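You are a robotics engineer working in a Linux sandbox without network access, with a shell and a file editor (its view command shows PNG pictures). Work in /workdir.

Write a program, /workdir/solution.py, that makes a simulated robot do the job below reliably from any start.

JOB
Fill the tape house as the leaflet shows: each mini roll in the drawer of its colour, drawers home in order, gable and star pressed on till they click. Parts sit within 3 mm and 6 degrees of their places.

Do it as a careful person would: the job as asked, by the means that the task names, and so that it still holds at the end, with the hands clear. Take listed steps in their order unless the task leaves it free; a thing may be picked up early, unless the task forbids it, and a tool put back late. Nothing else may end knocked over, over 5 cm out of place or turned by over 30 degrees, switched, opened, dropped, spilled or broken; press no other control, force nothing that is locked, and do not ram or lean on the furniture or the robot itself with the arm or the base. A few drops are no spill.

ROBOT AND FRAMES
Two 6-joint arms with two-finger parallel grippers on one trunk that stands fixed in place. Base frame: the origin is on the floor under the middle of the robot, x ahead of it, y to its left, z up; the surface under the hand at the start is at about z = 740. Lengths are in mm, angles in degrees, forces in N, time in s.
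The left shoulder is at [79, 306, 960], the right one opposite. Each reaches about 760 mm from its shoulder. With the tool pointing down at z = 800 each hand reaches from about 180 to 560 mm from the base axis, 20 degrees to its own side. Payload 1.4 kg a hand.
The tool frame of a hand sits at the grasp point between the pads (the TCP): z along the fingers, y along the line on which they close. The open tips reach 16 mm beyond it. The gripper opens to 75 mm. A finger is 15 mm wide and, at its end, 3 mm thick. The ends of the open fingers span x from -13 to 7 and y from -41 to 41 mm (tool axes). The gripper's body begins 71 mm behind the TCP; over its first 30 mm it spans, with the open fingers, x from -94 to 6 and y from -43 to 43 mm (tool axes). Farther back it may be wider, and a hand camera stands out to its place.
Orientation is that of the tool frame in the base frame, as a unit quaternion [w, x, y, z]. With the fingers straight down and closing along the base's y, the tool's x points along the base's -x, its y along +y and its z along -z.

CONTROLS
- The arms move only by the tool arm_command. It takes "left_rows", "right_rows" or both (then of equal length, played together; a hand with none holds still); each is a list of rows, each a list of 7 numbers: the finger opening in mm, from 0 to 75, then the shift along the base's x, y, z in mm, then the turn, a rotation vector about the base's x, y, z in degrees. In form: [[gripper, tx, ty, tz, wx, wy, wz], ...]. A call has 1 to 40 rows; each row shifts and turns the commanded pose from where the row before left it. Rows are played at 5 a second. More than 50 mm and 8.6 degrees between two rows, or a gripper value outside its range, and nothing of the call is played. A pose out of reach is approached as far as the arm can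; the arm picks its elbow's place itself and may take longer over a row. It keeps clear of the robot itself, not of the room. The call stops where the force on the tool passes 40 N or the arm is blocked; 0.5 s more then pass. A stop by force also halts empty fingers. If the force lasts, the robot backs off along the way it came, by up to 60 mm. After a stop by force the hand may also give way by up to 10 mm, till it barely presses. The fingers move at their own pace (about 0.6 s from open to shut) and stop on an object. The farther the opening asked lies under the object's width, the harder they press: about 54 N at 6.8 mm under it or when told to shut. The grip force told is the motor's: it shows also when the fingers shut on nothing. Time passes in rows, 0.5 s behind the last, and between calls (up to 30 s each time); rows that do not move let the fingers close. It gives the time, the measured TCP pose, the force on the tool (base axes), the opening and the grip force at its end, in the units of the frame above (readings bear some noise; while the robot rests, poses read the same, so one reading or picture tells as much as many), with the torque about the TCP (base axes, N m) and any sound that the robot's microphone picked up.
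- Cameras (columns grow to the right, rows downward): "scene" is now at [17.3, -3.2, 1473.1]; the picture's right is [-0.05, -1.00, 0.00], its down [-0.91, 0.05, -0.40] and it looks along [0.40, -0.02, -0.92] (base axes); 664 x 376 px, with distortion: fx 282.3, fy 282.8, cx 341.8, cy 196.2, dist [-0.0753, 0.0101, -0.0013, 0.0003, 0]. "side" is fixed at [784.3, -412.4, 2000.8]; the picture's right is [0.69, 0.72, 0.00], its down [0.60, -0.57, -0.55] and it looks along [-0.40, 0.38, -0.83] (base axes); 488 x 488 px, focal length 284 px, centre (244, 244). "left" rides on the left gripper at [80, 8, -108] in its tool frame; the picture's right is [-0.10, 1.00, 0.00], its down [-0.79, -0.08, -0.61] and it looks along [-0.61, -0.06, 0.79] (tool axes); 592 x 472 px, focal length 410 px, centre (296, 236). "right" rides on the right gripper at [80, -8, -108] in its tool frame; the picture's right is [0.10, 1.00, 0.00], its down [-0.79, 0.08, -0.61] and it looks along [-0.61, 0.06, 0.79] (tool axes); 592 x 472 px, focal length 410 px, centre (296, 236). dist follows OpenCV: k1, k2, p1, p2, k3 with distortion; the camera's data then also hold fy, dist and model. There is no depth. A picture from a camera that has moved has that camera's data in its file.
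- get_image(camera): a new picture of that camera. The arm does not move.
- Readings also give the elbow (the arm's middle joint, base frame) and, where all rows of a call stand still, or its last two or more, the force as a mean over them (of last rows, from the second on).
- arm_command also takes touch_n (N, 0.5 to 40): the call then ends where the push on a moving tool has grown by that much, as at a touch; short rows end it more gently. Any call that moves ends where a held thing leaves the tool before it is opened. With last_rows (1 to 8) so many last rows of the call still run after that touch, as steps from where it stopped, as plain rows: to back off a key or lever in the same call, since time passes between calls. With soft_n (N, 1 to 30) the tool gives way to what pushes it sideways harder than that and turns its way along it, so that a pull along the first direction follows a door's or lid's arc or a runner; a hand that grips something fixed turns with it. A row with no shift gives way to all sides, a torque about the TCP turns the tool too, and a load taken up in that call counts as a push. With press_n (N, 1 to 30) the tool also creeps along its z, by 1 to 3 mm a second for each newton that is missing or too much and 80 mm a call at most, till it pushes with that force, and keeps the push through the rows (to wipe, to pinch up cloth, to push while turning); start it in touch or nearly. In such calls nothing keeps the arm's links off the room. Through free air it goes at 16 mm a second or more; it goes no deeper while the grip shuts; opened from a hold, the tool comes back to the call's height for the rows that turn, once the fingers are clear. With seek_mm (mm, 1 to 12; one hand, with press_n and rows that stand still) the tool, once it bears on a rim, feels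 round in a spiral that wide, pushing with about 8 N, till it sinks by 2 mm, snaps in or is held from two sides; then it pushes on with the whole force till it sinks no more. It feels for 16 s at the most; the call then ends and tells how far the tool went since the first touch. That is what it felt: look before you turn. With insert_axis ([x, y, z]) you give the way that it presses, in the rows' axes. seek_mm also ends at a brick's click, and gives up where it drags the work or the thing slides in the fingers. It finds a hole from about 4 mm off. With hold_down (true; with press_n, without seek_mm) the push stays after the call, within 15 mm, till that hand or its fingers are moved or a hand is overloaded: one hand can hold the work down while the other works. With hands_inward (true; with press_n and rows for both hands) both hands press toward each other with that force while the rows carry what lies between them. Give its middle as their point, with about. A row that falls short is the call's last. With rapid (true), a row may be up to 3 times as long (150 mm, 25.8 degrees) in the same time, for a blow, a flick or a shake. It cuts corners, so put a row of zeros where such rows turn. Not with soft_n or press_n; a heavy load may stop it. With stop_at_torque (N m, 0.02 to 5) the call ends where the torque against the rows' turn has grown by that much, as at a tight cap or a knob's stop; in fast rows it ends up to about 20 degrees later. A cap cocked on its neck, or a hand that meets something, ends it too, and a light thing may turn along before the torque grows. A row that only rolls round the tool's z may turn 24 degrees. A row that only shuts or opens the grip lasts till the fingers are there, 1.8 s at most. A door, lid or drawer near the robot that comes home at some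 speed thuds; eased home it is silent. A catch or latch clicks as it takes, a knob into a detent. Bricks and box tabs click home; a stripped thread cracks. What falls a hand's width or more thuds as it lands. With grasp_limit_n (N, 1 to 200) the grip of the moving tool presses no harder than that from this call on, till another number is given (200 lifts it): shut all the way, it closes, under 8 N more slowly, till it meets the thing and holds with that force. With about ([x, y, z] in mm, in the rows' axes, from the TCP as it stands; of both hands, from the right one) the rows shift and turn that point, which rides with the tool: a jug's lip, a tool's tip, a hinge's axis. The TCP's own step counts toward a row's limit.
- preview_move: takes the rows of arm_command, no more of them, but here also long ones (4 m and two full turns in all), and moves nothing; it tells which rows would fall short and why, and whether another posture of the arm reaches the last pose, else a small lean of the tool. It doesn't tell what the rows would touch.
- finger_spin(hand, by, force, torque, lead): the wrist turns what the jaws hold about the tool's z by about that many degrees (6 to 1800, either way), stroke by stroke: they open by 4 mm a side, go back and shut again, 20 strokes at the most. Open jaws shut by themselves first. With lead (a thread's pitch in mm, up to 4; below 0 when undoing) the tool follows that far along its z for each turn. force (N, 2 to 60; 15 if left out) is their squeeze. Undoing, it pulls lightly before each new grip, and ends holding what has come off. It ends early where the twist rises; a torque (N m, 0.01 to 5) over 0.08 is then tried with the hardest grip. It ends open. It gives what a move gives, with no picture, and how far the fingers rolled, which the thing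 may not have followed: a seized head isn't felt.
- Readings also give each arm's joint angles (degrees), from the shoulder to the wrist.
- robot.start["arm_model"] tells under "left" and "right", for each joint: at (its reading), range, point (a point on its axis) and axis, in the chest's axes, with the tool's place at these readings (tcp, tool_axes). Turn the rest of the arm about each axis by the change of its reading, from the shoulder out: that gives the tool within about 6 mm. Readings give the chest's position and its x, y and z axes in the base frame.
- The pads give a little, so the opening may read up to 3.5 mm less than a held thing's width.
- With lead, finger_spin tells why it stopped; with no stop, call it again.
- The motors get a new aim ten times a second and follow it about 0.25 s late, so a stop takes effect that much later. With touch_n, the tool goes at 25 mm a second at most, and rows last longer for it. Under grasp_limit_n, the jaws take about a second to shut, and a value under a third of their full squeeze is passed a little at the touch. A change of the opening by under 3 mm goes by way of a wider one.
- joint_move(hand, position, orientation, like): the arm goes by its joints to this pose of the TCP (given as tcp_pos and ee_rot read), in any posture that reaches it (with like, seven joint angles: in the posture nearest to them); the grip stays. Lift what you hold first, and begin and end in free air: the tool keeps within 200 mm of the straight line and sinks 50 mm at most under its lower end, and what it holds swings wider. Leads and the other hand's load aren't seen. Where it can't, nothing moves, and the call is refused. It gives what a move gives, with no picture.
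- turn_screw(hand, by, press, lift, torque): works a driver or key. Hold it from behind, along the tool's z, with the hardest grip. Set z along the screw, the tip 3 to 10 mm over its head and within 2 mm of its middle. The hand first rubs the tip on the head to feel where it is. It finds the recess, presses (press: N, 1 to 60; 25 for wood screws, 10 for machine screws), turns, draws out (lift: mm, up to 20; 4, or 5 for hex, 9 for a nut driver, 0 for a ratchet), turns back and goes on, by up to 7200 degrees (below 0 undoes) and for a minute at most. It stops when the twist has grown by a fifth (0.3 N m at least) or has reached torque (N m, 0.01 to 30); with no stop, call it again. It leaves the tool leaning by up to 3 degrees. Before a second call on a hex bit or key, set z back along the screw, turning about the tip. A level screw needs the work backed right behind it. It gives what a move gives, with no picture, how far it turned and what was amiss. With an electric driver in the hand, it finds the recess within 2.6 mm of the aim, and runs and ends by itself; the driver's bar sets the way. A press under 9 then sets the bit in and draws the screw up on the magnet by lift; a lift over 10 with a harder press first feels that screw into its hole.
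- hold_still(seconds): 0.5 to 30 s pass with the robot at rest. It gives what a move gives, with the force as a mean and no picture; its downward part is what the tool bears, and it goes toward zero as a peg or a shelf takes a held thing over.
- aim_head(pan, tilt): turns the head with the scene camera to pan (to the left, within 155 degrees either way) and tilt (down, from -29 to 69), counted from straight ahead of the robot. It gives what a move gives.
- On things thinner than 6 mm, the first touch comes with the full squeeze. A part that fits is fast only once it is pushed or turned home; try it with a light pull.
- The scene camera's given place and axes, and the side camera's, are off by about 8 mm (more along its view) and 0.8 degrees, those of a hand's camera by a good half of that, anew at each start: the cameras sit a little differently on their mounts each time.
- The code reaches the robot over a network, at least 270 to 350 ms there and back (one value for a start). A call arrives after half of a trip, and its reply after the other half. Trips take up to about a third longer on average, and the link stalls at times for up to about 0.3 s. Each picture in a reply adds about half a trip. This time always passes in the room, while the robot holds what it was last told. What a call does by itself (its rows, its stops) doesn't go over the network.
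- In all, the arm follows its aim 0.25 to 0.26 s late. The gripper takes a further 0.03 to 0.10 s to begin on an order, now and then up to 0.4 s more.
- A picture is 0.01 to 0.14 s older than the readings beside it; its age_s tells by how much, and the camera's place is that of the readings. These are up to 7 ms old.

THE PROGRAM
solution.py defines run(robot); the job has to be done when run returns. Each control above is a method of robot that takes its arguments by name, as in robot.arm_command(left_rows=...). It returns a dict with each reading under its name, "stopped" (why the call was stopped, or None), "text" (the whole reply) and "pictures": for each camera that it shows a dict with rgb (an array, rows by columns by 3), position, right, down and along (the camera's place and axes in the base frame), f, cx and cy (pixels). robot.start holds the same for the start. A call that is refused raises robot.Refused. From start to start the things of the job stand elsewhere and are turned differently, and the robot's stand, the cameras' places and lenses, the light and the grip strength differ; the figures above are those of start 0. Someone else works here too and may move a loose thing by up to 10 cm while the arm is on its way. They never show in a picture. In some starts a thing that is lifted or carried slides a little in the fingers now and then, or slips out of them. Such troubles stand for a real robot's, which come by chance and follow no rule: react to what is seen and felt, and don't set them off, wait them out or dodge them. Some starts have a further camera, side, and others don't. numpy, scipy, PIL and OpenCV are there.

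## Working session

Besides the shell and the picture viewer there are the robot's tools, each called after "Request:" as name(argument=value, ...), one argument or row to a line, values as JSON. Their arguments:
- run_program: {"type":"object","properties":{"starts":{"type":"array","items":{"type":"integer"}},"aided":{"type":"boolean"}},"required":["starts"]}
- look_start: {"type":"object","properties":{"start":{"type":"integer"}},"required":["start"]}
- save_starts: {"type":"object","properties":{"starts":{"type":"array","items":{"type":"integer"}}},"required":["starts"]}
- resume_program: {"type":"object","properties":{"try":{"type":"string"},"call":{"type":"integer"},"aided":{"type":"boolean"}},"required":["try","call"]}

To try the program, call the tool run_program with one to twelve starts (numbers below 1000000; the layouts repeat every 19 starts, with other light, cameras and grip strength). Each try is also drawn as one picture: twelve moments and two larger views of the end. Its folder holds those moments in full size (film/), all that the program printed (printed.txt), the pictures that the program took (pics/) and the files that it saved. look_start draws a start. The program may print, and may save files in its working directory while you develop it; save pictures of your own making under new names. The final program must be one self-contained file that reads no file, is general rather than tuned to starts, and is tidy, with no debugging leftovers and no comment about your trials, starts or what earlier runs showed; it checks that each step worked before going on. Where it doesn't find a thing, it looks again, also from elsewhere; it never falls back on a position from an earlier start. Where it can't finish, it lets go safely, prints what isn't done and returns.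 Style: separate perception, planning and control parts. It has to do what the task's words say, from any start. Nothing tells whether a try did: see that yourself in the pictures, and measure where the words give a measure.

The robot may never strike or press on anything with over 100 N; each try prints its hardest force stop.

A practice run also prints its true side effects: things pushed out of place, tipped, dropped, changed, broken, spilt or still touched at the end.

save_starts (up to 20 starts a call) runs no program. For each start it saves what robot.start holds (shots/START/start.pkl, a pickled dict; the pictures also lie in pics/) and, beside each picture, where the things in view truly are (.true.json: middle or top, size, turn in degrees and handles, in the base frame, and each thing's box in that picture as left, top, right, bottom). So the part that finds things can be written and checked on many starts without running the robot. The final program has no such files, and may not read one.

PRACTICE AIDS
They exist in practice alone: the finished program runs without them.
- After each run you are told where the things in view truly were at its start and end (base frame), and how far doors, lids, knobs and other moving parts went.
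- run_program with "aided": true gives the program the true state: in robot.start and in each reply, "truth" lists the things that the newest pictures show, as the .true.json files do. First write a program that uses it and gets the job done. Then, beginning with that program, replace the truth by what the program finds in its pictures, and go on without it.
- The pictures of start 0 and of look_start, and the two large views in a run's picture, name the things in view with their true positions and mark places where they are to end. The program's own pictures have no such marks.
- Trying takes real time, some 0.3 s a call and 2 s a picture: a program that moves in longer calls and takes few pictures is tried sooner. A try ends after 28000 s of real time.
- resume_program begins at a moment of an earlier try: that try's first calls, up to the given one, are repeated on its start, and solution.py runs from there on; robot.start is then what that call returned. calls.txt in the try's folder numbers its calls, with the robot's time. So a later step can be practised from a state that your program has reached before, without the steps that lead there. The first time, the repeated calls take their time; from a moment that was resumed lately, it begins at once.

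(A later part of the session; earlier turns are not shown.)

```bash
cd /workdir/dev; cat src/45_estimate* src/50_world*
```

```text
# =============================================================================
# Perception: one estimate of the arms' faults and of where all things are
# =============================================================================

class Estimate:
    """A Gaussian belief about all unknown numbers. A slot is the index array of some of them."""

    def __init__(self):
        self.mean, self.spread = np.zeros(0), np.zeros((0, 0))

    def add(self, mean, deviations):
        slot = len(self.mean) + np.arange(len(mean))
        self.mean = np.r_[self.mean, mean]
        self.spread = np.pad(self.spread, (0, len(mean)))
        self.loosen(slot, deviations)
        return slot

    def loosen(self, slot, deviations):
        self.spread[slot, slot] += np.square(deviations)

    def fade(self, slot, kept, deviations):
        self.mean[slot] *= kept
        self.spread[slot] *= kept
        self.spread[:, slot] *= kept
        self.loosen(slot, deviations)

    def columns(self, slot, block):
        rates = np.zeros((len(block), len(self.mean)))
        rates[:, slot] = block
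        return rates

    def doubt(self, rates):
        return rates @ self.spread @ rates.T

    def surprise(self, rates, miss, noise):
        return miss @ np.linalg.solve(self.doubt(rates) + noise, miss)

    def absorb(self, rates, miss, noise):
        shared = rates @ self.spread
        gain = np.linalg.solve(shared @ rates.T + noise, shared).T
        self.mean += gain @ miss
        self.spread -= gain @ shared
        self.spread = (self.spread + self.spread.T) / 2


def sliding(level, yaw):
    """The deviations of a thing that may have slid over the table."""
    return np.array([level, level, 0.0, 0.0, 0.0, yaw])


def floating(way, angle):
    """The deviations of a thing that may have moved in any way."""
    return np.repeat([way, angle], 3).astype(float)


class Thing:
    """Something that stands on the table, or whose bearer is another thing or an arm."""

    def __init__(self, shape, estimate, slot):
        self.shape, self.estimate, self.slot = shape, estimate, slot
        self.name = None
        self.play = sliding(4.0, 4.0)
        self.bearer, self.seat = None, np.eye(4)
        self.tints, self.side_votes = [], np.zeros(4)
        self.sighting = None
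        self.seen = self.missed = 0
        self.first_pose = None

    def __str__(self):
        return f"{self.colour} {NOUNS[self.shape]}" if self.shape in SMALL else NOUNS[self.shape]

    def put(self, bearer, seat, deviations, play=None):
        """Gives it a new bearer. Its play is how it may move there unnoticed."""
        self.bearer, self.seat = bearer, seat
        self.play = sliding(4.0, 4.0) if play is None else play
        self.estimate.fade(self.slot, 0.0, self.apparent(deviations))

    def put_on_table(self, place, deviations):
        self.put(None, upright(*place[:2, 3], TABLE, yaw_of(place)), deviations)

    def loosen(self, deviations):
        self.estimate.loosen(self.slot, self.apparent(deviations))

    @contextlib.contextmanager
    def supposed(self, place):
        """For planning: lets a thing on the table seem to stand elsewhere for a while."""
        seat, self.seat = self.seat, place @ inverse(from_step(self.estimate.mean[self.slot]))
        yield
        self.seat = seat

    def apparent(self, deviations):
        """A roll's turn about its axis does not show."""
        return deviations * (1, 1, 1, 1, 1, self.shape is not ROLL)

    def spin(self, angle):
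        """Renames the sides of a thing that looks the same when turned by this angle."""
        spun = turn("z", angle)
        change = step_map(inverse(spun))
        self.seat = self.seat @ spun
        self.estimate.mean[self.slot] = change @ self.estimate.mean[self.slot]
        self.estimate.spread[self.slot] = change @ self.estimate.spread[self.slot]
        self.estimate.spread[:, self.slot] = self.estimate.spread[:, self.slot] @ change.T
        self.side_votes = np.roll(self.side_votes, -round(angle / 90))

    @property
    def place(self):
        """The pose in the bearer's frame."""
        return self.seat @ from_step(self.estimate.mean[self.slot])

    @property
    def pose(self):
        return self.bearer.pose @ self.place if self.bearer else self.place

    @property
    def home(self):
        """Where it stood when a hand first came to it."""
        return self.pose if self.first_pose is None else self.first_pose

    @property
    def root(self):
        """What it moves with: itself, a thing on the table or an arm."""
        return self.bearer.root if isinstance(self.bearer, Thing) else self.bearer or self

    @property
    def colour(self):
        """The nearest colour, however pale it shows."""
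        if self.name in COLOURS or not self.tints:
            return self.name if self.shape in SMALL else None
        tint = np.median(self.tints, axis=0)
        fullness = (TINTS @ tint / (TINTS ** 2).sum(axis=1)).clip(0.45, 1.05)
        return COLOURS[np.linalg.norm(tint - fullness[:, None] * TINTS, axis=1).argmin()]

    def rates(self):
        own = self.estimate.columns(self.slot, step_map(self.pose))
        return own + self.bearer.rates() if self.bearer else own
# =============================================================================
# Perception: the things on the table, followed from picture to picture
# =============================================================================

LEAST_SUPPORT = {ROLL: 0.52, DRAWER: 0.46, HOUSE: 0.48, FULL_HOLDER: 0.5, FULL_BLOCK: 0.4, LEAFLET: 0.75,
                 HOLDER: 0.4, BLOCK: 0.4, GABLE: 0.4, STAR: 0.4}
LOST = 5  # A thing that has been missed so often is looked for.
TABLE_SPOTS = box(np.arange(240, 830, 25), np.arange(-725, 726, 25), [TABLE + 12])


class View:
    """A picture, the arm that took it, and the things that have been recognised in it."""

    def __init__(self, world, arm, picture):
        self.world, self.arm, self.picture = world, arm, picture
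        self.found = []

    def hands(self):
        back = inverse(self.arm.camera)
        return [part for arm in self.world.arms for part in hand_parts(back @ arm.pose, arm.opening)]

    def screens(self, but=()):
        back = inverse(self.arm.camera)
        return self.hands() + [(thing.shape, back @ thing.pose) for thing in self.world.things
                               if thing not in but and not thing.missed]

    def guess(self, thing):
        return inverse(self.arm.camera) @ thing.pose

    def rates(self, thing):
        """A thing's step in its own frame, as the camera sees it, for a unit of each unknown."""
        return step_map(inverse(thing.pose)) @ (thing.rates() - self.arm.rates() - self.arm.mount_rates())

    def doubt(self, thing):
        return self.world.estimate.doubt(self.rates(thing))

    def measurement(self, thing, sighting):
        rates, miss, noise = sighting.measurement(self.guess(thing))
        return rates @ self.rates(thing), miss, noise

    def coverage(self, thing):
        """About how many pixels of a thing's edges lie in the picture."""
        points = carry(self.guess(thing), thing.shape.points[::3])
        inside = self.picture.sees(points, ()) & (points[:, 2] < SIGHT + 100)
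        return thing.shape.solids.radius * (inside * self.picture.focal / points[:, 2]).mean()

    def white(self):
        """The tint of the table, which is nearly grey."""
        points = carry(inverse(self.arm.camera), TABLE_SPOTS)
        points = points[self.picture.sees(points, self.screens())]
        colours = self.picture.at(self.picture.rgb, self.picture.pixels(points)) if len(points) else np.zeros((0, 3))
        colours = colours[colours.max(axis=1) < 250]
        return np.median(-np.diff(np.log(colours + 8.0)), axis=0) if len(colours) > 10 else np.zeros(2)

    def tint(self, sighting):
        colour = sighting.colour()
        return None if colour is None else -np.diff(colour) - self.white

    def vividness(self, sighting):
        """How much support a small part may lack, as its colour is too full to be that of wood or of the table."""
        tint = self.tint(sighting) if sighting.shape in SMALL else None
        return 0.0 if tint is None else np.clip(np.linalg.norm(tint) - 0.45, 0.0, 0.14)


class World:
    """Keeps the list of things, and brings it up to date with each picture."""

    def __init__(self):
        self.estimate = Estimate()
        self.arms, self.things, self.spare_slots = [], [], []
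        self.unseen = np.ones(len(TABLE_SPOTS))
        self.rims = {}

    def create(self, shape):
        slot = self.spare_slots.pop() if self.spare_slots else self.estimate.add(np.zeros(6), np.zeros(6))
        self.things.append(Thing(shape, self.estimate, slot))
        return self.things[-1]

    def remove(self, thing):
        for borne in self.borne_by(thing):
            self.remove(borne)
        self.things.remove(thing)
        self.spare_slots.append(thing.slot)

    def borne_by(self, bearer):
        return [thing for thing in self.things if thing.bearer is bearer]

    def family(self, thing):
        """A thing and all that it bears."""
        return [thing, *(member for borne in self.borne_by(thing) for member in self.family(borne))]

    def shows(self, thing):
        """Whether the last picture showed a thing, or else the part that stands in it."""
        return any(member.sighting for member in (self.family(thing) if thing.shape in (HOLDER, BLOCK) else [thing]))

    def sought_as(self, thing):
        """The shape by which a thing is found anew."""
        full = [shape for shape, (stand, _, _) in STANDS.items() if stand is thing.shape]
        return full[0] if full and self.borne_by(thing) else thing.shape

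    def of(self, shape):
        return [thing for thing in self.things if thing.shape is shape]

    def observe(self, arm, picture, wanted=()):
        """Follows the known things in a picture, and searches it for missed things and for the wanted shapes."""
        view = View(self, arm, picture)
        arm.forget_wander()
        for thing in self.things:
            thing.sighting = None
        sizes = {thing: view.coverage(thing) * (0.3 if thing.shape in SMALL and thing.root.shape is HOUSE else 1)
                 for thing in self.things}
        for thing in sorted(self.things, key=sizes.get, reverse=True):
            if sizes[thing] > 3:
                self.follow(view, thing)
        missed = [self.sought_as(thing) for thing in self.things if thing.missed and not thing.bearer]
        for shape in FINDERS:
            if shape in (*wanted, *missed):
                self.discover(view, shape)
        if wanted and not any(thing.name for thing in self.things):
            self.note_rim(view)
        if wanted:
            points = carry(inverse(arm.camera), TABLE_SPOTS)
            self.unseen *= 1 - 0.8 * plainness(points) * covered(picture, points, view.screens())
        for thing in list(self.things):
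            doubtful = thing.missed >= min(3, thing.seen) or self.inside_rims(thing.pose[:3, 3]) < 0
            if thing in self.things and doubtful and not (thing.name or thing.bearer):
                self.remove(thing)
        return view

    def note_rim(self, view):
        side = view.arm.chain.side
        rim = find_rim(view.picture, view.arm.camera, view.picture.silhouettes(view.hands(), 12), side)
        if rim[0] > max(4.0, 0.7 * self.rims.get(side, [0])[0]):
            self.rims[side] = rim

    def inside_rims(self, points):
        """How far points are from the table's sides, beyond which there may be walls."""
        ways = [side * (offset + slant * points[..., 0] - points[..., 1])
                for side, (_, offset, slant) in self.rims.items()]
        return np.min(ways + [np.full(points.shape[:-1], 1000.0)], axis=0)

    def calibrate(self, arm, picture):
        """Learns how the camera sits on its mount, from where the empty fingers show."""
        shape = joined(*((FINGERS[side], shift(y=side * arm.opening / 2)) for side in FINGERS))
        rates = -step_map(inverse(arm.pose)) @ arm.mount_rates()
        guess = inverse(arm.mount)
        sighting = Sighting(picture, shape, guess, self.estimate.doubt(rates), ())
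        if sighting.support > 0.4:
            own, miss, noise = sighting.measurement(guess)
            self.estimate.absorb(own @ rates, miss, noise)
        return sighting.support > 0.4

    def follow(self, view, thing):
        shape = self.sought_as(thing)
        guess, doubt = view.guess(thing), view.doubt(thing)
        screens = view.screens(but=self.family(thing) if shape in STANDS else [thing])
        if np.trace(doubt[:2, :2]) > 14.0 ** 2:
            return
        sighting = Sighting(view.picture, shape, guess, doubt, screens)
        if sighting.share < 0.18 and len(sighting.shown) < (30 if thing.bearer else 70):
            return
        least, held = LEAST_SUPPORT[shape], thing.root in self.arms
        plain = (sighting.share > 0.45 or len(sighting.shown) > 150) and sighting.distance < 0.85 * SIGHT
        if (plain or held) and sighting.support < least + 0.15:
            leeway = thing.apparent(thing.play) + (0, 0, 2.5 * (thing.root is thing), 0, 0, 0)
            second = Sighting(view.picture, shape, guess, doubt + np.diag(leeway ** 2), screens)
            if second.support > least and (second.support > sighting.support + 0.1
                                           or second.balance > sighting.balance + 0.25):
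                sighting = second
                thing.loosen(thing.play)
        lopsided = sighting.balance < 0.4 * least and (thing.shape in SMALL or sighting.support < least + 0.05)
        stowed = shape is DRAWER and thing.root.shape is HOUSE
        if sighting.support < least - max(0.12 * (plain or held), 0.18 * stowed, view.vividness(sighting)) or lopsided:
            thing.missed += plain
            return
        if thing.shape is HOUSE and not thing.name:
            twin = Sighting(view.picture, HOUSE, FINDERS[HOUSE].twins(sighting.pose)[1], doubt, screens)
            thing.side_votes[::2] += [one.support * one.evidence for one in (sighting, twin)]
            if thing.side_votes[2] > 1.1 * thing.side_votes[0]:
                return self.remove(thing)
        if self.estimate.surprise(*view.measurement(thing, sighting)) > 30:
            if not plain and not held:
                return
            self.estimate.loosen(view.arm.slot[ArmModel.WANDER], 2 * ArmModel.WANDER_SPREAD)
            thing.loosen(thing.play / 4 + floating(0.3, 0.3) * bool(thing.bearer))
        self.accept(view, thing, sighting)

    def accept(self, view, thing, sighting):
        self.estimate.absorb(*view.measurement(thing, sighting))
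        thing.sighting, thing.seen, thing.missed = sighting, thing.seen + 1, 0
        view.found.append(thing)
        if thing.bearer or thing.shape not in SMALL:
            return
        tint = view.tint(sighting)
        if tint is not None and sighting.share > 0.4:
            thing.tints.append(tint)
        if thing.shape is DRAWER:
            thing.side_votes += sighting.knob_votes()
            thing.spin(90 * thing.side_votes.argmax())

    def discover(self, view, shape):
        finder, picture = FINDERS[shape], view.picture
        hidden = picture.silhouettes(view.hands(), 12)
        hidden |= picture.silhouettes([(thing.shape, view.guess(thing)) for thing in view.found], 2)
        back = inverse(view.arm.camera)
        for candidate in back @ np.reshape(finder.candidates(picture, view.arm.camera, hidden), (-1, 4, 4)):
            place = self.on_table(view.arm.camera, candidate, finder)
            there = view.found + self.of(LEAFLET) * (shape is HOUSE)
            if self.inside_rims(place[:3, 3]) < 0 or any(overlapping(shape, place, other) for other in there):
                continue
            thing = self.create(shape)
            sighting = self.first_sighting(view, thing, place, finder)
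            if sighting is None:
                self.remove(thing)
                continue
            self.accept(view, thing, sighting)
            if shape in STANDS:
                thing.shape, part, seat = STANDS[shape]
                view.found.append(self.create(part))
                view.found[-1].put(thing, seat, floating(0.3, 0.3), floating(0.5, 1.0))
            self.identify(view, thing)
            if shape not in SMALL:
                break

    @staticmethod
    def on_table(camera, seen, finder):
        """The pose on the table that shows its outline where a pose in the camera's frame does."""
        place = camera @ seen @ finder.middle
        ray = carry(place, (0, 0, finder.level)) - camera[:3, 3]
        spot = camera[:3, 3] + ray * (TABLE + finder.level - camera[2, 3]) / ray[2]
        return upright(*spot[:2], TABLE, yaw_of(place)) @ inverse(finder.middle)

    def first_sighting(self, view, thing, place, finder):
        """Fits a newly created thing near a candidate's place; None unless it plainly is there."""
        shape, tries = thing.shape, []
        screens = view.hands() + [(other.shape, view.guess(other)) for other in self.things if other is not thing
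                                  and not other.missed and (other in view.found or other.shape is not shape)]
        loose = sliding(150.0, 0.0 if shape is ROLL else 0.5 * finder.yaws[1])
        known = next((other for other in self.things if other.name and self.sought_as(other) is shape), None)
        heading = yaw_of(known.pose) if known else 0.0
        twins = sorted(finder.twins(place), key=lambda twin: abs(wrap(yaw_of(twin) - heading)))
        either_way = shape is HOUSE and (not known or known.missed > LOST + 2 and not self.borne_by(known))
        for twin in twins[:1 + either_way]:
            thing.put(None, twin, loose)
            doubt, guess = view.doubt(thing), view.guess(thing)
            middle = finder.middle @ shift(z=finder.level)
            ray = (guess @ middle)[:3, 3] @ guess[:3, :3]
            across = np.linalg.svd(ray[None])[2][1:] @ step_map(inverse(middle))[:3]
            noise = ((2.0 if shape is FULL_HOLDER else 0.8) * finder.cell) ** 2 * np.eye(2)
            doubt -= doubt @ across.T @ np.linalg.solve(across @ doubt @ across.T + noise, across @ doubt)
            tries.append((Sighting(view.picture, shape, guess, doubt, screens), twin))
        sighting, twin = max(tries, key=lambda one: one[0].support * one[0].evidence)
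        least = LEAST_SUPPORT[shape] + 0.7 * max(0.0, 0.55 - sighting.share) - view.vividness(sighting)
        least -= 0.07 * bool(shape is HOUSE and self.of(LEAFLET))  # Only the leaflet's pictures resemble the house.
        if sighting.support < least or sighting.balance < 0.7 * least or sighting.share < 0.3:
            return None
        thing.put(None, self.on_table(view.arm.camera, sighting.pose, finder), loose * (1, 1, 1, 1, 1, 3))
        return sighting if self.estimate.surprise(*view.measurement(thing, sighting)) < 25 else None

    def identify(self, view, new):
        """If a discovered thing is one that is already listed, that one takes its place."""
        others = sorted((thing for thing in self.of(new.shape) if thing is not new),
                        key=lambda thing: gap(thing.pose, new.pose))
        old = next((thing for thing in others if thing.colour == new.colour
                    or gap(thing.pose, new.pose) < 22 and not thing.bearer), None)
        if old is None and (new.colour or new.shape not in SMALL) and not any(thing.name for thing in others):
            return
        if old and old not in view.found and old.root not in self.arms:
            same = self.merge(old, new)
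            moved = gap(old.pose, new.pose) < 130 and (old.missed or not old.bearer)
            if same or moved or old.missed >= LOST or not old.name:
                old.slot, new.slot = new.slot, old.slot
                old.bearer, old.seat, old.play, old.side_votes = None, new.seat, new.play, new.side_votes
                old.sighting, old.seen, old.missed = new.sighting, old.seen * same + 1, 0
                old.tints = old.tints * same + new.tints
                view.found.append(old)
        self.remove(new)
        view.found[:] = [thing for thing in view.found if thing in self.things]

    def merge(self, old, new):
        """Takes two things as standing at the same place, if that is believable."""
        rates = (step_map(pose(-new.pose[:3, 3])) @ (new.rates() - old.rates()))[:2]
        measurement = rates, (old.pose - new.pose)[:2, 3], 1.5 ** 2 * np.eye(2)
        if old.bearer or self.estimate.surprise(*measurement) > 16:
            return False
        self.estimate.absorb(*measurement)
        new.side_votes += np.roll(old.side_votes, -round((yaw_of(new.pose) - yaw_of(old.pose)) / 90))
        if new.shape is DRAWER:
            new.spin(90 * new.side_votes.argmax())
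        return True

    def coloured(self, shape):
        """The surest thing of a shape for each colour that has been found."""
        return {thing.colour: thing for thing in sorted(self.of(shape), key=lambda thing: thing.seen)}


def plainness(points):
    """How well small things can be made out at points in a camera's frame, from 0 to 1."""
    return (2.0 - points[..., 2] / (0.5 * SIGHT)).clip(0, 1)


def covered(picture, points, screens):
    """Which spots on the table a picture shows, with some room around them."""
    pixels = picture.pixels(points)
    margin = 30 * picture.focal / points[:, 2:].clip(20)
    inside = ((pixels > margin) & (pixels < picture.size - margin)).all(axis=1)
    return inside & picture.sees(points, screens)


def overlapping(shape, place, thing):
    """Whether a shape could not stand at a place, as a thing is there."""
    return thing.shape.bulk.distance(carry(inverse(thing.pose) @ place, shape.skin)).min() < -5.0
```

```bash
cd /workdir/dev; cat src/75_skills*; cat d1.py d2.py
```

```text
# =============================================================================
# Control: taking, carrying and sliding things, guided by the hand's camera
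# =============================================================================

def misfit(a, b, lever=40.0):
    """How far apart two poses are, with their turn counted at a lever's length."""
    step = to_step(inverse(a) @ b)
    return np.linalg.norm(np.r_[step[:3], lever * np.radians(step[3:])])


def watch(arm, *things, witness=None):
    """Takes a picture in which the things have to show, and a second one if they do not. A witness looks too."""
    for _ in range(2):
        unseen = things
        for viewer in filter(None, (arm, witness)):
            viewer.look()
            unseen = [thing for thing in unseen if not arm.world.shows(thing)]
        if not unseen:
            return
        for thing in unseen:
            thing.loosen(thing.play)
    lost = unseen[0] if unseen[0].shape is ROLL or isinstance(unseen[0].root, Arm) else unseen[0].root
    lost.missed += LOST
    raise Trouble(f"the {unseen[0]} does not show where it should")


def settle(arm, goal, things, tolerance, tries=3, lever=15.0, witness=None):
    """Looks and corrects till the tool is at a goal, which is a function of the estimate."""
    planned = goal()
    for left in range(tries, -1, -1):
        watch(arm, *things, witness=witness)
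        if misfit(planned, goal()) > 25:
            raise Trouble(f"the {things[0]} has moved")
        spot = arm.load.place if arm.load else shift(z=10.0)
        miss = misfit(arm.pose @ spot, goal() @ spot, lever)
        if miss < tolerance * (1 + (tries - left) / 9) or not left:
            return miss
        if miss > 6.0:
            arm.straight(goal(), speed=30.0)
        else:
            arm.nudge(goal(), spot[:3, 3], lever)


def reach(arm, thing, grasp):
    """Brings the hand down to a grasp."""
    def tool(height=0.0):
        return shift(z=height) @ thing.pose @ grasp.landing

    arm.travel(tool(grasp.lift), grip=grasp.opening)
    try:
        settle(arm, lambda: tool(grasp.lift), [thing], 5.0 if grasp.width > 10 else 1.5)
    except Trouble:
        arm.mishaps.append(tool())
        raise
    thing.root.first_pose = thing.root.home
    arm.straight(tool(), speed=45.0)
    try:
        if grasp.width and thing.shape is not HOUSE and not Space(arm.world, arm, [thing]).blind(arm.pose[None])[0]:
            settle(arm, tool, [thing], 2.0, tries=1)
    except Trouble:
        rise(arm, grasp.lift)
        raise


def clasp(arm, thing, grasp):
    """Shuts the fingers on a thing, which lines it up between the pads."""
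    along_pads = to_step(inverse(arm.pose) @ thing.pose @ grasp.landing) * (1, 0, 1, 0, 1, 0)
    if grasp.pull:
        drawn = thing.pose @ shift(-grasp.pull) @ inverse(thing.pose) @ arm.pose
        arm.set_grip(45.0, grasp_limit_n=25.0)
        arm.move(arm.solve(between(arm.pose, drawn, 7)[1:]), np.linspace(41.0, 17.0, 7), touching=True)
    arm.set_grip(0.0, grasp_limit_n=25.0 if thing.shape in SMALL else 50.0)
    if not max(0.7, grasp.width - 5.0) < arm.opening < grasp.width + 2.5:
        arm.set_grip(grasp.opening)
        arm.mishaps.append(arm.pose)
        thing.root.missed = LOST
        raise Trouble(f"the fingers did not close on the {thing} as they should")
    closing = np.abs(grasp.seat[:3, 1])
    play = np.r_[3.0 - 2.6 * closing, 0.7 + 3.0 * closing]
    thing.put(arm, from_step(along_pads) @ inverse(grasp.seat), play / 3, play)
    arm.load, arm.grasp = thing, grasp


def release(arm, opening):
    """Opens the fingers, and returns the pose in which they leave their load."""
    place = arm.load.pose
    arm.set_grip(min(MAX_OPENING, opening))
    arm.load.put_on_table(place, sliding(2.0, 2.0))
    arm.load = None
    return place


def check_load(arm):
    """Shuts the fingers once more, and notes if their load has slipped out."""
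    arm.set_grip(0.0)
    if arm.opening < arm.grasp.width - 6.0:
        arm.load.put_on_table(arm.load.pose, sliding(30.0, 30.0))
        arm.load.missed, arm.load = LOST, None


def rise(arm, height, speed=60.0):
    arm.straight(shift(z=height) @ arm.pose, speed=speed)


def pick(arm, thing, grasp, height=12.0):
    reach(arm, thing, grasp)
    clasp(arm, thing, grasp)
    rise(arm, height, speed=40.0)
    if not Space(arm.world, arm).blind(arm.pose[None])[0]:
        watch(arm, thing)


def set_down(arm, goal):
    """Carries the load to a pose on the table, and lets it go there."""
    thing, grasp = arm.load, arm.grasp
    arm.travel(shift(z=13.0) @ goal @ inverse(thing.place))
    arm.look()
    arm.straight(shift(z=-0.5) @ goal @ inverse(thing.place), speed=30.0, touching=True)
    release(arm, grasp.opening)
    rise(arm, grasp.lift)
    watch(arm, thing)


def lay_down(arm):
    """Lowers the load straight down to the table, and lets it go."""
    height = skin_of([arm.load], np.eye(4))[:, 2].min() - TABLE
    with contextlib.suppress(Trouble):
        arm.straight(shift(z=-height) @ arm.pose, speed=20.0, touching=True)
    release(arm, arm.grasp.opening)
    rise(arm, arm.grasp.lift)


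def carry_out(thing, move):
    pick(move.arm, thing, move.grasp)
    set_down(move.arm, move.goal)


def slide(thing, move):
    """Slides a thing over the table, in a grip or before the shut fingers."""
    arm, grasp = move.arm, move.grasp
    reach(arm, thing, grasp)
    _, tools = course(thing, move)
    if grasp.width:
        clasp(arm, thing, grasp)
        try:
            arm.follow(shift(z=3.0 * (thing.shape in SMALL)) @ tools, speed=70.0, touching=True)
        finally:
            release(arm, grasp.opening)
        thing.loosen(sliding(4.0, 8.0) * (thing.shape in SMALL))
    else:
        thing.put_on_table(move.goal, sliding(20.0, 15.0))
        thing.missed = LOST
        climb = 3.0 * (thing.shape is ROLL) * np.linspace(0, 1, len(tools)) ** 0.5  # Bearing down would upend a roll.
        arm.follow(shift(z=climb) @ tools, speed=40.0, touching=True)
    rise(arm, grasp.lift)
    if grasp.width:
        watch(arm, thing)
    else:
        arm.look()
        find(arm.world, thing)


# =============================================================================
# Control: rolls into drawers, drawers into cubbies
# =============================================================================

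def leave_in(drawer, roll):
    """Notes that a roll has been left at its aim in a drawer, where it has yet to be seen."""
    roll.put(drawer, ROLL_AIM @ ROLL_SEAT, IN_DRAWER, IN_DRAWER)
    roll.missed = LOST
    drawer.loosen(sliding(0.5, 0.5))


def drop_in(arm, drawer, yaw):
    """Lets the held roll go at a drawer's rim, turned by a yaw in the drawer's frame. Lower, it could tip the drawer."""
    roll = arm.load

    def tool(height):
        return shift(z=height) @ drawer.pose @ OVER_RIM @ turn("z", yaw) @ inverse(roll.place)

    arm.travel(tool(12.0))
    watch(arm, drawer, roll)
    arm.straight(tool(0.0), speed=25.0)
    if settle(arm, lambda: tool(0.0), [drawer, roll], 1.15, tries=9, lever=8.0) > 3.0:
        raise Trouble(f"the {roll} does not come over its drawer")
    release(arm, 50.0)
    leave_in(drawer, roll)
    rise(arm, 10.0)
    with contextlib.suppress(Trouble):  # A roll that does not show may lean on the rim. Centring lays it flat.
        watch(arm, drawer, roll)


def centre(arm, roll, seat, drawn):
    """Draws a roll to its aim with a fingertip in its core."""
    drawer = roll.bearer

    def tool(height):
        return shift(z=height) @ drawer.pose @ seat

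    arm.travel(tool(18.0), grip=0.0)
    settle(arm, lambda: tool(18.0), [drawer], 3.5, lever=0.0)
    arm.straight(tool(0.0), speed=25.0)
    settle(arm, lambda: tool(0.0), [drawer], 1.5, tries=2, lever=0.0)
    leave_in(drawer, roll)
    arm.nudge(drawer.pose @ drawn, np.array([0.0, 0.0, 14.0]), 5.0)
    arm.straight(tool(24.0), speed=40.0)
    watch(arm, drawer, roll)


class Entry:
    """Leads a held drawer into its cubby: one corner first, then along the wall and the floor that it meets.

    The house slides at a light touch, so the drawer is not pushed on before it is seen to be in line. The wall is the
    one on the arm's own side; bearing on the other one would cant the soft wrist.
    """

    def __init__(self, arm, house):
        self.arm, self.house, self.side = arm, house, arm.chain.side
        self.drawer, self.cubby = arm.load, CUBBIES[arm.load.name]

    def tool(self, stage):
        return self.house.pose @ entering(self.cubby, self.side, *stage) @ inverse(self.drawer.place)

    def corner(self):
        """The leading corner's depth in the cubby, and the room at the cubby's mouth from the wall and the floor."""
        place = inverse(self.house.pose @ self.cubby) @ self.drawer.pose
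        corner = carry(place, (24, 24 * self.side, 0))
        depth = corner[0] + 24.3
        _, y, z = corner - depth * place[:3, 0]
        return depth, (24.75 - self.side * y, z - 0.3)

    def feel(self, *stages):
        self.arm.straight(*map(self.tool, stages), speed=20.0, touching=stages[-1] != NOSED_IN)
        self.house.loosen(sliding(1.0, 0.5))
        watch(self.arm, self.house, self.drawer)
        return self.corner()

    def lodge(self):
        """Puts the corner in, and moves it to the wall before the floor, whose friction would hold it back."""
        depth, rooms = self.feel(NOSED_IN)
        for wall in (-2.0, -3.5, -5.0):
            if depth < 1.0 or min(rooms) < -1.8 or max(rooms) < 1.2:
                break
            depth, rooms = self.feel((NOSED_IN[0], 1.0, wall, 3.0), (NOSED_IN[0], 1.0, wall, wall / 2))
        return depth > 1.0 and min(rooms) > -1.8 and max(rooms) < 1.6

    def back_out(self):
        self.arm.straight(shift(-max(0.0, 12.0 + self.corner()[0])) @ self.arm.pose, speed=25.0, touching=True)

    def approach(self):
        self.arm.travel(self.tool(BEFORE_CUBBY))
        settle(self.arm, lambda: self.tool(BEFORE_CUBBY), [self.house, self.drawer], 5.0)

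    def lead_in(self):
        arm, things = self.arm, [self.house, self.drawer]
        for _ in range(4):
            arm.straight(self.tool(POISED), speed=25.0)
            settle(arm, lambda: self.tool(POISED), things, 1.6)
            if self.lodge() and all(self.feel(*stages)[0] > stages[-1][0] - 6.0 for stages in glides(self.cubby)):
                return
            self.back_out()
            watch(arm, *things)
        raise Trouble(f"the {self.drawer} catches on the house")

    def run(self):
        try:
            self.lead_in()
        except Trouble:
            self.back_out()
            raise
        seat = self.cubby @ shift(self.corner()[0] - 48.3, 0.0, 0.5)
        release(self.arm, 60.0)
        self.drawer.put(self.house, seat, IN_CUBBY, IN_CUBBY)


IN_CUBBY = np.array([2.5, 0.5, 0.25, 0.2, 0.3, 1.0])
IN_DRAWER = np.array([2.3, 2.3, 0.3, 0.3, 0.3, 0.0])


def sticking_out(drawer):
    return -(inverse(CUBBIES[drawer.name]) @ drawer.place)[0, 3]


def push_home(arm, house, drawer):
    """Pushes a drawer's front, to either side of its knob, till it is seen to be flush with the house."""
    cubby = CUBBIES[drawer.name]

    def tool(out):
        return house.pose @ cubby @ shift(-out) @ PUSHING_SEAT

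    for past in (4.0, 6.0, 8.0):
        if misfit(arm.pose, tool(sticking_out(drawer))) > 40:
            arm.travel(tool(sticking_out(drawer) + 26.0), grip=PUSHING_OPENING)
        else:
            arm.straight(tool(sticking_out(drawer) + 16.0), speed=50.0)
            arm.set_grip(PUSHING_OPENING)
        watch(arm, house)
        arm.straight(tool(sticking_out(drawer) + 4.0), tool(-past), speed=25.0, touching=True)
        drawer.put(house, cubby @ shift(z=0.5), IN_CUBBY, IN_CUBBY)
        house.loosen(sliding(1.5, 0.7))
        arm.straight(tool(14.0), speed=40.0, touching=True)
        arm.straight(tool(20.0), house.pose @ cubby @ CHECKING_SEATS[arm.chain.side], speed=120.0, grip=70.0)
        watch(arm, house, drawer)
        if sticking_out(drawer) < 1.8:
            return
    raise Trouble(f"the {drawer} does not go home")


# =============================================================================
# Control: pressing on the gable and the star
# =============================================================================

class Fitting:
    """Sinks a held part's pegs into their holes while the other hand's camera looks on, and presses till it clicks."""

    def __init__(self, arm, bearer, seat):
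        self.arm, self.part, self.bearer, self.seat = arm, arm.load, bearer, seat
        self.witness = None
        self.things = [bearer, self.part]
        self.lever = 60.0 if self.part.shape is GABLE else 10.0

    def tool(self, height):
        return self.bearer.pose @ shift(z=height) @ self.seat @ inverse(self.part.place)

    def offset(self):
        return (inverse(self.bearer.pose @ self.seat) @ self.part.pose)[:3, 3]

    def look(self):
        self.bearer.root.loosen(sliding(1.0, 0.5))
        self.part.loosen(self.part.play / 4)
        watch(self.arm, *self.things, witness=self.witness)

    def approach(self):
        arm, other = self.arm, self.arm.other
        arm.travel(self.tool(PEG + 18.0))
        target = pose(carry(self.bearer.pose @ self.seat, (0, 0, 10)))
        view = plan_witness(arm.world, other, target, arm, [self.tool(-10.0), arm.pose])
        if view is not None:
            with contextlib.suppress(NoWay):
                other.travel(view, grip=MAX_OPENING, alone=False)
                self.witness = other
        settle(arm, lambda: self.tool(PEG + 18.0), self.things, 5.0, witness=self.witness)
        arm.straight(self.tool(PEG + 3.0), speed=25.0)
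        if settle(arm, lambda: self.tool(PEG + 3.0), self.things, 2.0, lever=self.lever, witness=self.witness) > 5:
            raise Trouble(f"the {self.part} does not come over its place")

    def wipe(self, count):
        """Slides the part over where its holes seem to be, and each time a little to another side of that."""
        over, aside = self.tool(self.offset()[2]), carry(turn("z", 137.5 * count), (min(0.2 * count, 1.2), 0, 0))
        toward = (over @ self.part.place - self.part.pose)[:3, 3] + aside
        beyond = self.part.pose[:3, 3] + toward * (1 + 1.5 / np.linalg.norm(toward))
        self.arm.wipe(pose(beyond - (over @ self.part.place)[:3, 3]) @ over, self.part.pose[:3, 3], 2.0)

    def sink(self):
        forces = [5.0, 10.0, 15.0, 20.0, 28.0]
        self.arm.straight(self.tool(PEG - 5.0), speed=15.0, touching=True)
        for count in range(16):
            if self.arm.clicked:
                return
            self.look()
            sunk = self.offset()[2] < PEG - 2.5
            if sunk and forces and np.linalg.norm(self.offset()[:2]) < 4.5:
                self.arm.press(self.tool(0.0), self.part.pose[:3, 3], forces.pop(0))
            elif not sunk and count < 11:
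                self.wipe(count)
            else:
                break
        raise Trouble(f"the {self.part} does not click home")

    def run(self):
        arm = self.arm
        self.approach()
        arm.clicked = False
        try:
            self.sink()
        except Trouble:
            if not arm.clicked:
                rise(arm, PEG + 14.0 - self.offset()[2], speed=20.0)
                raise
        release(arm, arm.grasp.opening)
        self.part.put(self.bearer, self.seat, floating(0.5, 0.5), floating(1.0, 1.0))
        rise(arm, arm.grasp.lift)
# dump sighting cases: d1.py run ncalls -> /tmp/cases_<run>.pkl
from replay import *
import pickle
run=sys.argv[1];N=int(sys.argv[2]);cases=[]
def setup(G):
    names={v:k for k,v in G.items() if isinstance(v,G['Shape'])};names.update({v:('FINGERS',k) for k,v in G['FINGERS'].items()})
    fo=G['World'].follow
    def follow(s,view,t):
        sh=s.sought_as(t);guess,doubt=view.guess(t),view.doubt(t);scr=view.screens(but=s.family(t) if sh in G['STANDS'] else [t]);m=t.missed
        fo(s,view,t)
        if t.name and not m and np.trace(doubt[:2,:2])<100 and np.linalg.norm(guess[:3,3])<260 and t in s.things:
            if not hasattr(view,'k'): view.k=len(pics);pics.append(dict(rgb=view.picture.rgb,f=view.picture.focal,cx=view.picture.centre[0]+.5,cy=view.picture.centre[1]+.5))
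            b=t.bearer
            cases.append(dict(n=G['R'].n,k=view.k,arm=view.arm.name,shape=names[sh],name=t.name,guess=guess,doubt=doubt,scr=[(names[a],p) for a,p in scr if a in names],ok=t.sighting is not None,missed=t.missed,
               where='table' if b is None else 'held' if b in s.arms else names[b.shape],pose=t.sighting.pose if t.sighting else None))
    G['World'].follow=follow
pics=[]
replay(run,N,setup=setup,quiet=True)
pickle.dump((pics,cases),open('/tmp/cases_%s.pkl'%run.split('start')[1],'wb'));print(run,len(pics),len(cases))
import pickle,glob,numpy as np,sys,cv2
import lib
g=lib
for f in sorted(glob.glob('/tmp/cases_*.pkl')):
    pics,cases=pickle.load(open(f,'rb'))
    for arm in('left','right'):
        ks=sorted({c['k'] for c in cases if c['arm']==arm})[::4];rows=[]
        for k in ks:
            p=g.Picture(pics[k]);m=np.sqrt((p.slopes[0]**2+p.slopes[1]**2).sum(2)/2);v=p.rgb.mean(2)
            rows.append([np.median(m[(v>a)&(v<=b)]) if ((v>a)&(v<=b)).sum()>3000 else np.nan for a,b in((0,45),(45,90),(90,150),(150,245))]+[np.percentile(m,99)])
        cs=[c for c in cases if c['arm']==arm]
        print(f[11:-4],arm,len(cs),sum(not c['ok'] and c['missed']>0 for c in cs),np.round(np.nanmedian(rows,0)*1000,1))
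```

```bash
cd /workdir/dev; cat src/85_job* src/80_survey*
```

```text
# =============================================================================
# The job
# =============================================================================

class Job:
    """The steps of the job. Each starts from the things as they are known, so each can be tried again."""

    def __init__(self, robot):
        self.world = World()
        self.arms = [Arm(robot, name, self.world) for name in ("left", "right")]
        self.kit = {}

    @property
    def house(self):
        return self.kit[HOUSE]

    def find_kit(self):
        self.kit = survey(self.world)
        self.house.first_pose = WORK_PLACE

    def work_zone(self):
        return WORK_ZONE, self.house.pose if astray(self.house.pose) < 30 else WORK_PLACE

    def in_work_zone(self, thing):
        return room_among([self.work_zone()], skin_of([thing], np.eye(4))[None])[0] < 0

    def clear(self, thing, shunned=()):
        carry_out(thing, required(plan_clearing(self.world, thing, [self.work_zone(), *shunned]), f"move the {thing}"))

    def slide(self, thing, move):
        """Slides a thing, or else first lifts what is in its way."""
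        for blocker in move.blockers:
            self.clear(blocker, [swept(self.world, thing, move, 40.0)])
        if not move.blockers:
            slide(thing, move)

    def bring_house(self):
        for _ in range(12):
            if astray(self.house.pose) < 22:
                return
            self.slide(self.house, required(plan_house_slide(self.world, self.house), "bring the house within reach"))
        raise Trouble("the house does not come within reach")

    def clear_work_zone(self, but=None):
        for thing in self.world.things:
            if thing.shape in SMALL and not thing.bearer and thing is not but and self.in_work_zone(thing):
                self.clear(thing)

    def fetch(self, thing):
        """Draws a small part nearer, and moves other things out of its way, till it can be taken."""
        for _ in range(14):
            if graspable(self.world, thing):
                return
            move = plan_fetching(self.world, thing)
            if move:
                self.slide(thing, move)
            else:
                self.make_way(barriers(self.world, thing), f"get at the {thing}")
        raise Trouble(f"the {thing} does not come within reach")

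    def make_way(self, options, purpose):
        """Moves the first of some things that can leave the zone that it bars."""
        for thing, way in options:
            if thing.shape in SMALL:
                return self.clear(thing, [way])
            move = plan_aside(self.world, thing, [way] if thing is self.house else [way, self.work_zone()])
            if move:
                return self.slide(thing, move)
        raise Trouble(f"there is no way to {purpose}")

    def bring_near(self, thing):
        if not handy(self.world, self.house, thing):
            self.fetch(thing)
            self.clear(thing)

    def gather(self):
        """Brings near, as far as it can, those small parts that could not be taken with the house at its work place."""
        parts = [thing for thing in self.world.things if thing.shape in SMALL]
        for thing in sorted(parts, key=lambda thing: remoteness(self.world, thing.pose[None])[0]):
            with contextlib.suppress(Trouble):
                self.persist(self.bring_near, thing)

    def lay_out(self, *parts):
        """Gets the house to its work place, and some small parts to where they can be taken."""
        self.bring_house()
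        for part in parts:
            if not part.bearer and not graspable(self.world, part):
                self.fetch(part)
                self.clear(part)
                self.bring_house()

    def fill(self, roll, drawer):
        world = self.world
        self.clear_work_zone(but=drawer)
        for _ in range(6):
            ready = plan_stowing(world, self.house, drawer)[0] < 60
            move = ready and plan_drop(world, roll, drawer)
            if move and (move.cost < 60 or at_station(self.house, drawer)):
                yaw = yaw_of(inverse(drawer.pose) @ move.goal)
                pick(move.arm, roll, move.grasp)
                return drop_in(move.arm, drawer, yaw)
            if ready and at_station(self.house, drawer):
                self.clear(roll)
            else:
                self.present(drawer)
        raise Trouble(f"the {roll} and its drawer do not come together")

    def centre(self, roll):
        for allowed in (1.6, 1.7, 1.9, 2.1, 2.3):
            if centred(roll, allowed):
                return
            arm, seat, drawn = required(plan_centring(self.world, roll), f"centre the {roll}")
            centre(arm, roll, seat, drawn)

    def present(self, drawer):
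        self.fetch(drawer)
        move = plan_station(self.world, self.house, drawer)
        if move:
            carry_out(drawer, move)
        else:
            self.clear(drawer)

    def take_to_cubby(self, roll, drawer):
        """Brings a filled drawer before its cubby. If its roll shifts on the way, it is set down and centred anew."""
        for allowed in (2.3, 2.6, math.inf):
            self.centre(roll)
            for _ in range(3):
                if plan_stowing(self.world, self.house, drawer)[0] > 60:
                    self.present(drawer)
            arm, origin = required(plan_stowing(self.world, self.house, drawer)[1], f"put the {drawer} in"), drawer.pose
            pick(arm, drawer, STOWING_GRASP)
            entry = Entry(arm, self.house)
            entry.approach()
            if np.linalg.norm(off_aim(roll)) < allowed:
                return entry
            set_down(arm, upright(*origin[:2, 3], TABLE, yaw_of(origin)))

    def stow(self, colour):
        roll, drawer = self.kit[ROLL, colour], self.kit[DRAWER, colour]
        if drawer.bearer is not self.house:
            self.lay_out(roll, drawer)
            if roll.bearer is not drawer:
                self.fill(roll, drawer)
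            self.take_to_cubby(roll, drawer).run()
        push_home(min(self.world.arms, key=lambda arm: gap(arm.pose, drawer.pose)), self.house, drawer)

    def take_from_stand(self, part, bearer):
        """Picks up the gable or the star with a grasp that can also put it on its bearer."""
        world = self.world
        for _ in range(8):
            move = plan_mounting(world, part, bearer)
            if move and move.cost < 110:
                break
            offering = plan_offering(world, part, bearer)
            making_room = offering or plan_making_room(world, self.house, part, bearer)
            if making_room is None:
                break
            self.slide(part.bearer if offering else self.house, making_room)
        move = required(move, f"take the {part}")
        pick(move.arm, part, move.grasp, PEG + 12.0)

    def mount(self, part_shape, bearer_shape):
        part, bearer = self.kit[part_shape], self.kit[bearer_shape]
        if part.bearer is bearer:
            return
        if part.bearer is None:
            raise Trouble(f"the {part} has fallen")
        if part.bearer not in self.arms:
            self.take_from_stand(part, bearer)
        seats = mounting_seats(part)
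        strains = strain(part.bearer, bearer.pose @ seats @ inverse(part.place))
        if not np.isfinite(strains).any():
            self.bring_house()
        Fitting(part.bearer, bearer, seats[strains.argmin()]).run()

    def put_back(self, shape):
        world, stand, purpose = self.world, self.kit[shape], f"put the {NOUNS[shape]} back"
        for allowed in (1.0, 1.0, 1.25, 1.25, 1.25, 1.5, 1.5, 1.5):
            if out_of_place(stand.pose, stand.home) < allowed:
                return
            move = plan_return(world, stand)
            if move:
                self.slide(stand, move)
            elif out_of_place(stand.pose, stand.home) > 1.5:
                move = required(plan_return(world, stand, [self.house]), purpose)
                self.make_way([(self.house, swept(world, stand, move, 180.0))], purpose)
        raise Trouble(f"the {stand} does not go back to its place")

    def inspect(self):
        """Looks at the finished house from either side, and pushes home any drawer that has crept out."""
        drawers = [self.kit[DRAWER, colour] for colour in COLOURS]
        parts = [*drawers, self.kit[GABLE], self.kit[STAR]]
        for part in parts:
            part.loosen(part.play)
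        for arm in self.arms:
            arm.other.park()
            view = plan_witness(self.world, arm, self.house.pose @ shift(z=95.0), arm.other, [arm.other.pose])
            arm.travel(required(view, "see the house"), grip=MAX_OPENING)
            watch(arm, self.house)
            parts = [part for part in parts if not part.sighting]
        for drawer in drawers:
            if drawer in parts or sticking_out(drawer) > 2.2:
                self.stow(drawer.name)
        for part in parts:
            if part not in drawers:
                part.missed = LOST
                find(self.world, part)

    def withdraw(self):
        for arm in self.arms:
            arm.park()

    def recover(self):
        """Empties the hands of all but gable and star, and finds what is missed, so that any step can begin."""
        for arm in self.arms:
            if arm.load and arm.load.shape in (HOUSE, HOLDER, BLOCK):
                release(arm, arm.grasp.opening)
                rise(arm, arm.grasp.lift)
            if arm.load:
                check_load(arm)
            if arm.load and arm.load.shape in SMALL:
                set_down(arm, required(plan_setting_down(self.world, arm), f"set the {arm.load} down"))
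        for thing in self.kit.values():
            if thing.missed >= LOST and not thing.bearer and thing.shape in FINDERS and thing.shape is not LEAFLET:
                for roll in self.world.borne_by(thing) * (thing.shape is DRAWER):
                    leave_in(thing, roll)
                find(self.world, thing)
        for roll in self.world.of(ROLL):
            if roll.missed >= LOST and roll.root.shape is DRAWER:
                find(self.world, roll)

    def persist(self, step, *arguments):
        for left in range(TRIES, -1, -1):
            try:
                self.recover()
                return step(*arguments)
            except Trouble:
                if not left:
                    raise

    def give_up(self):
        """Sets down what the hands hold, and takes them out of the way."""
        for arm in self.arms:
            with contextlib.suppress(Trouble):
                if arm.load:
                    set_down(arm, required(plan_setting_down(self.world, arm), f"set the {arm.load} down"))
            with contextlib.suppress(Trouble):
                if arm.load:
                    lay_down(arm)
                arm.park()

    def run(self):
        steps = {"finding the kit": [self.find_kit], "gathering the far parts": [self.gather],
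                 **{f"the {colour} roll and drawer": [self.stow, colour] for colour in COLOURS},
                 "the gable": [self.mount, GABLE, HOUSE], "putting the gable's rest back": [self.put_back, HOLDER],
                 "the star": [self.mount, STAR, GABLE], "putting the star's block back": [self.put_back, BLOCK],
                 "the last check": [self.inspect], "taking the hands away": [self.withdraw]}
        for name, (step, *arguments) in list(steps.items()):
            try:
                self.persist(step, *arguments)
                del steps[name]
            except Exception as error:
                print(f"Could not finish {name}, as {error}.")
                if step != self.put_back:
                    self.give_up()
                    break
        print(f"Not done: {'; '.join(steps)}." if steps else "The tape house is filled, and gable and star have clicked.")


TRIES = 8


def run(robot):
    Job(robot).run()
# =============================================================================
# The job: finding the kit
# =============================================================================

LARGE = ((LEAFLET, LEAFLET), (FULL_HOLDER, HOLDER), (FULL_BLOCK, BLOCK), (HOUSE, HOUSE))


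def missing_shapes(world):
    """The shapes of which not all things have been found for certain."""
    small = [shape for shape in SMALL
             if sum(thing.seen > 1 for colour, thing in world.coloured(shape).items() if colour) < len(COLOURS)]
    return small + [shape for shape, part in LARGE
                    if not any(thing.seen > (shape is not LEAFLET) for thing in world.of(part))]


def first_looks(world, arm):
    """Calibrates an arm's camera, and looks for the table's rim and the leaflet from well above all things."""
    world.calibrate(arm, arm.picture())
    arm.set_grip(0.0)
    picture = arm.picture()
    world.calibrate(arm, picture)
    world.observe(arm, picture, missing_shapes(world))
    side = arm.chain.side
    above = upright(*arm.chain.shoulder[:2], 990.0, -12.0 * side) @ shift(290.0)
    for yaw in (30.0, 50.0):
        if side not in world.rims:
            arm.travel(above @ pointing(side * yaw, 5.0), alone=False)
            arm.look(*missing_shapes(world))
    arm.travel(shift(60.0, -70.0 * side) @ above @ pointing(-8.0 * side, 28.0), alone=False)
    arm.look(*missing_shapes(world))


def spots_near(place, radius):
    return np.linalg.norm(TABLE_SPOTS[:, :2] - place[:2, 3], axis=1) < radius


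def look_around(world, weights, wanted):
    """Takes the picture that shows most of the weighted table spots."""
    weights = weights * (world.inside_rims(TABLE_SPOTS) > 15)
    arm, tool, shown = best_view(world, weights, highest_only=not world.of(LEAFLET))
    world.unseen *= 1 - 0.4 * shown
    with contextlib.suppress(NoWay):
        arm.travel(tool, alone=gap(arm.other.pose, tool) < 330)
        arm.look(*wanted)


def survey(world):
    """Looks over the table until the whole kit is known, and names its parts."""
    for arm in world.arms:
        first_looks(world, arm)
    for count in range(48):
        if not missing_shapes(world):
            break
        unsure = sum(spots_near(thing.pose, 40) for thing in world.things if thing.seen < 2)
        weights = world.unseen / world.unseen.max()
        look_around(world, weights * (1 + 4 * unsure) + 40 * unsure * (count % 3 == 2), missing_shapes(world))
    else:
        raise Trouble("not all parts of the kit can be found")
    kit = {(shape, colour): thing for shape in SMALL for colour, thing in world.coloured(shape).items() if colour}
    for shape in (HOUSE, HOLDER, BLOCK, LEAFLET):
        kit[shape] = max(world.of(shape), key=lambda thing: thing.seen)
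    kit.update({part.shape: part for stand in (HOLDER, BLOCK) for part in world.borne_by(kit[stand])})
    for key, thing in kit.items():
        thing.name = thing.colour or NOUNS[key]
    for thing in list(world.things):
        if not thing.name and not thing.bearer:
            world.remove(thing)
    return kit


def find(world, thing):
    """Looks for a thing that has gone missing, from where it was last seen outward."""
    world.unseen[:] = 1.0
    for count in range(14):
        if not thing.missed:
            return
        near = sum(spots_near(thing.pose, radius) for radius in (45, 110, 110 + 25 * count ** 1.5))
        look_around(world, world.unseen * near ** 2, [world.sought_as(thing)])
    if thing.missed:
        raise Trouble(f"the {thing} cannot be found")
```

```bash
cd /workdir/dev; cat lib.py; cat > d3.py <<'E'
import pickle,glob,numpy as np,sys,cv2
import lib
g=lib
for r in ('109','111'):
    pics,cases=pickle.load(open('/tmp/cases_%s.pkl'%r,'rb'))
    for c in cases:
        if c['name']=='white' and c['shape']=='ROLL':
            p=g.Picture(pics[c['k']]);scr=[((g.FINGERS[a[1]] if isinstance(a,tuple) else getattr(g,a)),q) for a,q in c['scr']]
            s=g.Sighting(p,g.ROLL,c['guess'],c['doubt'],scr)
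            print(r,c['n'],c['k'],c['arm'],c['where'],c['ok'],c['missed'],'d%.0f'%s.distance,'co%.2f'%s.coarseness,'sup%.2f bal%.2f sh%.2f n%d'%(s.support,s.balance,s.share,len(s.shown)))
E
python3 d3.py
```

```text
import pickle,sys,time,glob,os
os.environ['OPENBLAS_NUM_THREADS']='1'
for f in sorted(glob.glob('/workdir/dev/src/*.py')): exec(compile(open(f).read(),f,'exec'))
np.set_printoptions(precision=1,suppress=True,linewidth=200)
def quat(q): return Rotation.from_quat(list(q[1:])+[q[0]]).as_matrix()
KIND={'little drawer':DRAWER,'mini roll':ROLL,'plywood house':HOUSE,'gable':GABLE,'star':STAR}
NAME={DRAWER:'drawer',ROLL:'roll',HOUSE:'house',GABLE:'gable',STAR:'star',HOLDER:'holder',BLOCK:'block',FULL_HOLDER:'fholder',FULL_BLOCK:'fblock',LEAFLET:'leaflet'}
def tpose(t):
    T=upright(t['centre'][0],t['centre'][1],740,t['yaw']+90.)
    return T@shift({'little drawer':6,'plywood house':-41.7}.get(t['name'],0))
def load(run):
    out=[];cams=pickle.load(open(run+'/cam.pkl','rb')) if os.path.exists(run+'/cam.pkl') else None
    for k,d,a in pickle.load(open(run+'/log.pkl','rb')):
        if k!='look': continue
        h=a['cam'];p=Picture(d['pictures'][h]);st=a['state'];p.hand=h;p.q=np.delete(st[h+'_joint angles'],2);p.w=max(0,st[h+'_gripper_width']);p.truth=d.get('truth');p.st=st
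        p.tool=pose(st[h+'_tcp_pos'],quat(st[h+'_ee_rot']));p.cam=cams[len(out)] if cams else None
        out.append(p)
    return out
def draw(pic,items,sc=2,crop=None,screens=()):
    im=cv2.resize(pic.rgb[...,::-1],None,fx=sc,fy=sc,interpolation=cv2.INTER_CUBIC)
    for sh,T in items:
        P=carry(T,sh.points);P=P[pic.sees(P,[*screens,*items])]
        for u in pic.pixels(P): cv2.circle(im,tuple(np.rint((u+.5)*sc-.5).astype(int)),1 if sc>2 else 0,(255,0,255),-1)
    if crop: im=im[int(crop[2]*sc):int(crop[3]*sc),int(crop[0]*sc):int(crop[1]*sc)]
    return im[::-1,::-1].copy()
def tile(ims,cols,name='/workdir/v/a.png'):
    H=max(i.shape[0] for i in ims);W=max(i.shape[1] for i in ims)
    ims=[cv2.copyMakeBorder(i,0,H-i.shape[0],0,W-i.shape[1],0) for i in ims]
    while len(ims)%cols: ims.append(ims[0]*0)
    cv2.imwrite(name,np.vstack([np.hstack(ims[j:j+cols]) for j in range(0,len(ims),cols)]))
109 183 55 left table False 1 d154 co1.07 sup0.38 bal0.35 sh1.00 n88
109 203 61 left table False 1 d151 co1.09 sup0.36 bal0.35 sh1.00 n88
109 210 62 left table False 1 d150 co1.09 sup0.36 bal0.32 sh1.00 n88
109 217 63 left table False 1 d151 co1.09 sup0.36 bal0.33 sh1.00 n88
109 224 64 left table False 1 d149 co1.10 sup0.37 bal0.35 sh1.00 n88
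111 177 52 left table True 0 d153 co1.07 sup0.40 bal0.36 sh1.00 n88
111 179 53 left table True 0 d145 co1.13 sup0.50 bal0.47 sh1.00 n88
111 181 54 left table True 0 d144 co1.13 sup0.53 bal0.50 sh1.00 n88
111 184 55 left held False 1 d144 co1.14 sup0.34 bal0.27 sh0.95 n84
111 194 59 left table True 0 d154 co1.06 sup0.45 bal0.39 sh1.00 n89
111 196 60 left table True 0 d143 co1.14 sup0.41 bal0.37 sh1.00 n89
111 199 61 left held False 1 d143 co1.14 sup0.34 bal0.28 sh0.92 n82
111 207 64 left table True 0 d151 co1.09 sup0.38 bal0.32 sh1.00 n89
111 209 65 left table True 0 d154 co1.06 sup0.44 bal0.40 sh1.00 n89
111 211 66 left table True 0 d144 co1.14 sup0.43 bal0.38 sh1.00 n89
111 214 67 left held False 1 d144 co1.14 sup0.33 bal0.27 sh0.93 n83
111 224 71 left table True 0 d155 co1.06 sup0.54 bal0.51 sh1.00 n88
111 226 72 left table True 0 d152 co1.08 sup0.50 bal0.46 sh1.00 n89
111 228 73 left table True 0 d143 co1.14 sup0.45 bal0.40 sh1.00 n89
111 231 74 left held False 1 d143 co1.14 sup0.38 bal0.33 sh0.91 n81
111 239 77 left table True 0 d150 co1.09 sup0.48 bal0.46 sh1.00 n89
111 241 78 left table True 0 d154 co1.06 sup0.51 bal0.46 sh1.00 n89
111 243 79 left table True 0 d142 co1.15 sup0.42 bal0.39 sh1.00 n89
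111 246 80 left held False 1 d142 co1.15 sup0.35 bal0.31 sh0.92 n82
111 253 83 left table True 0 d149 co1.10 sup0.47 bal0.45 sh1.00 n89
```

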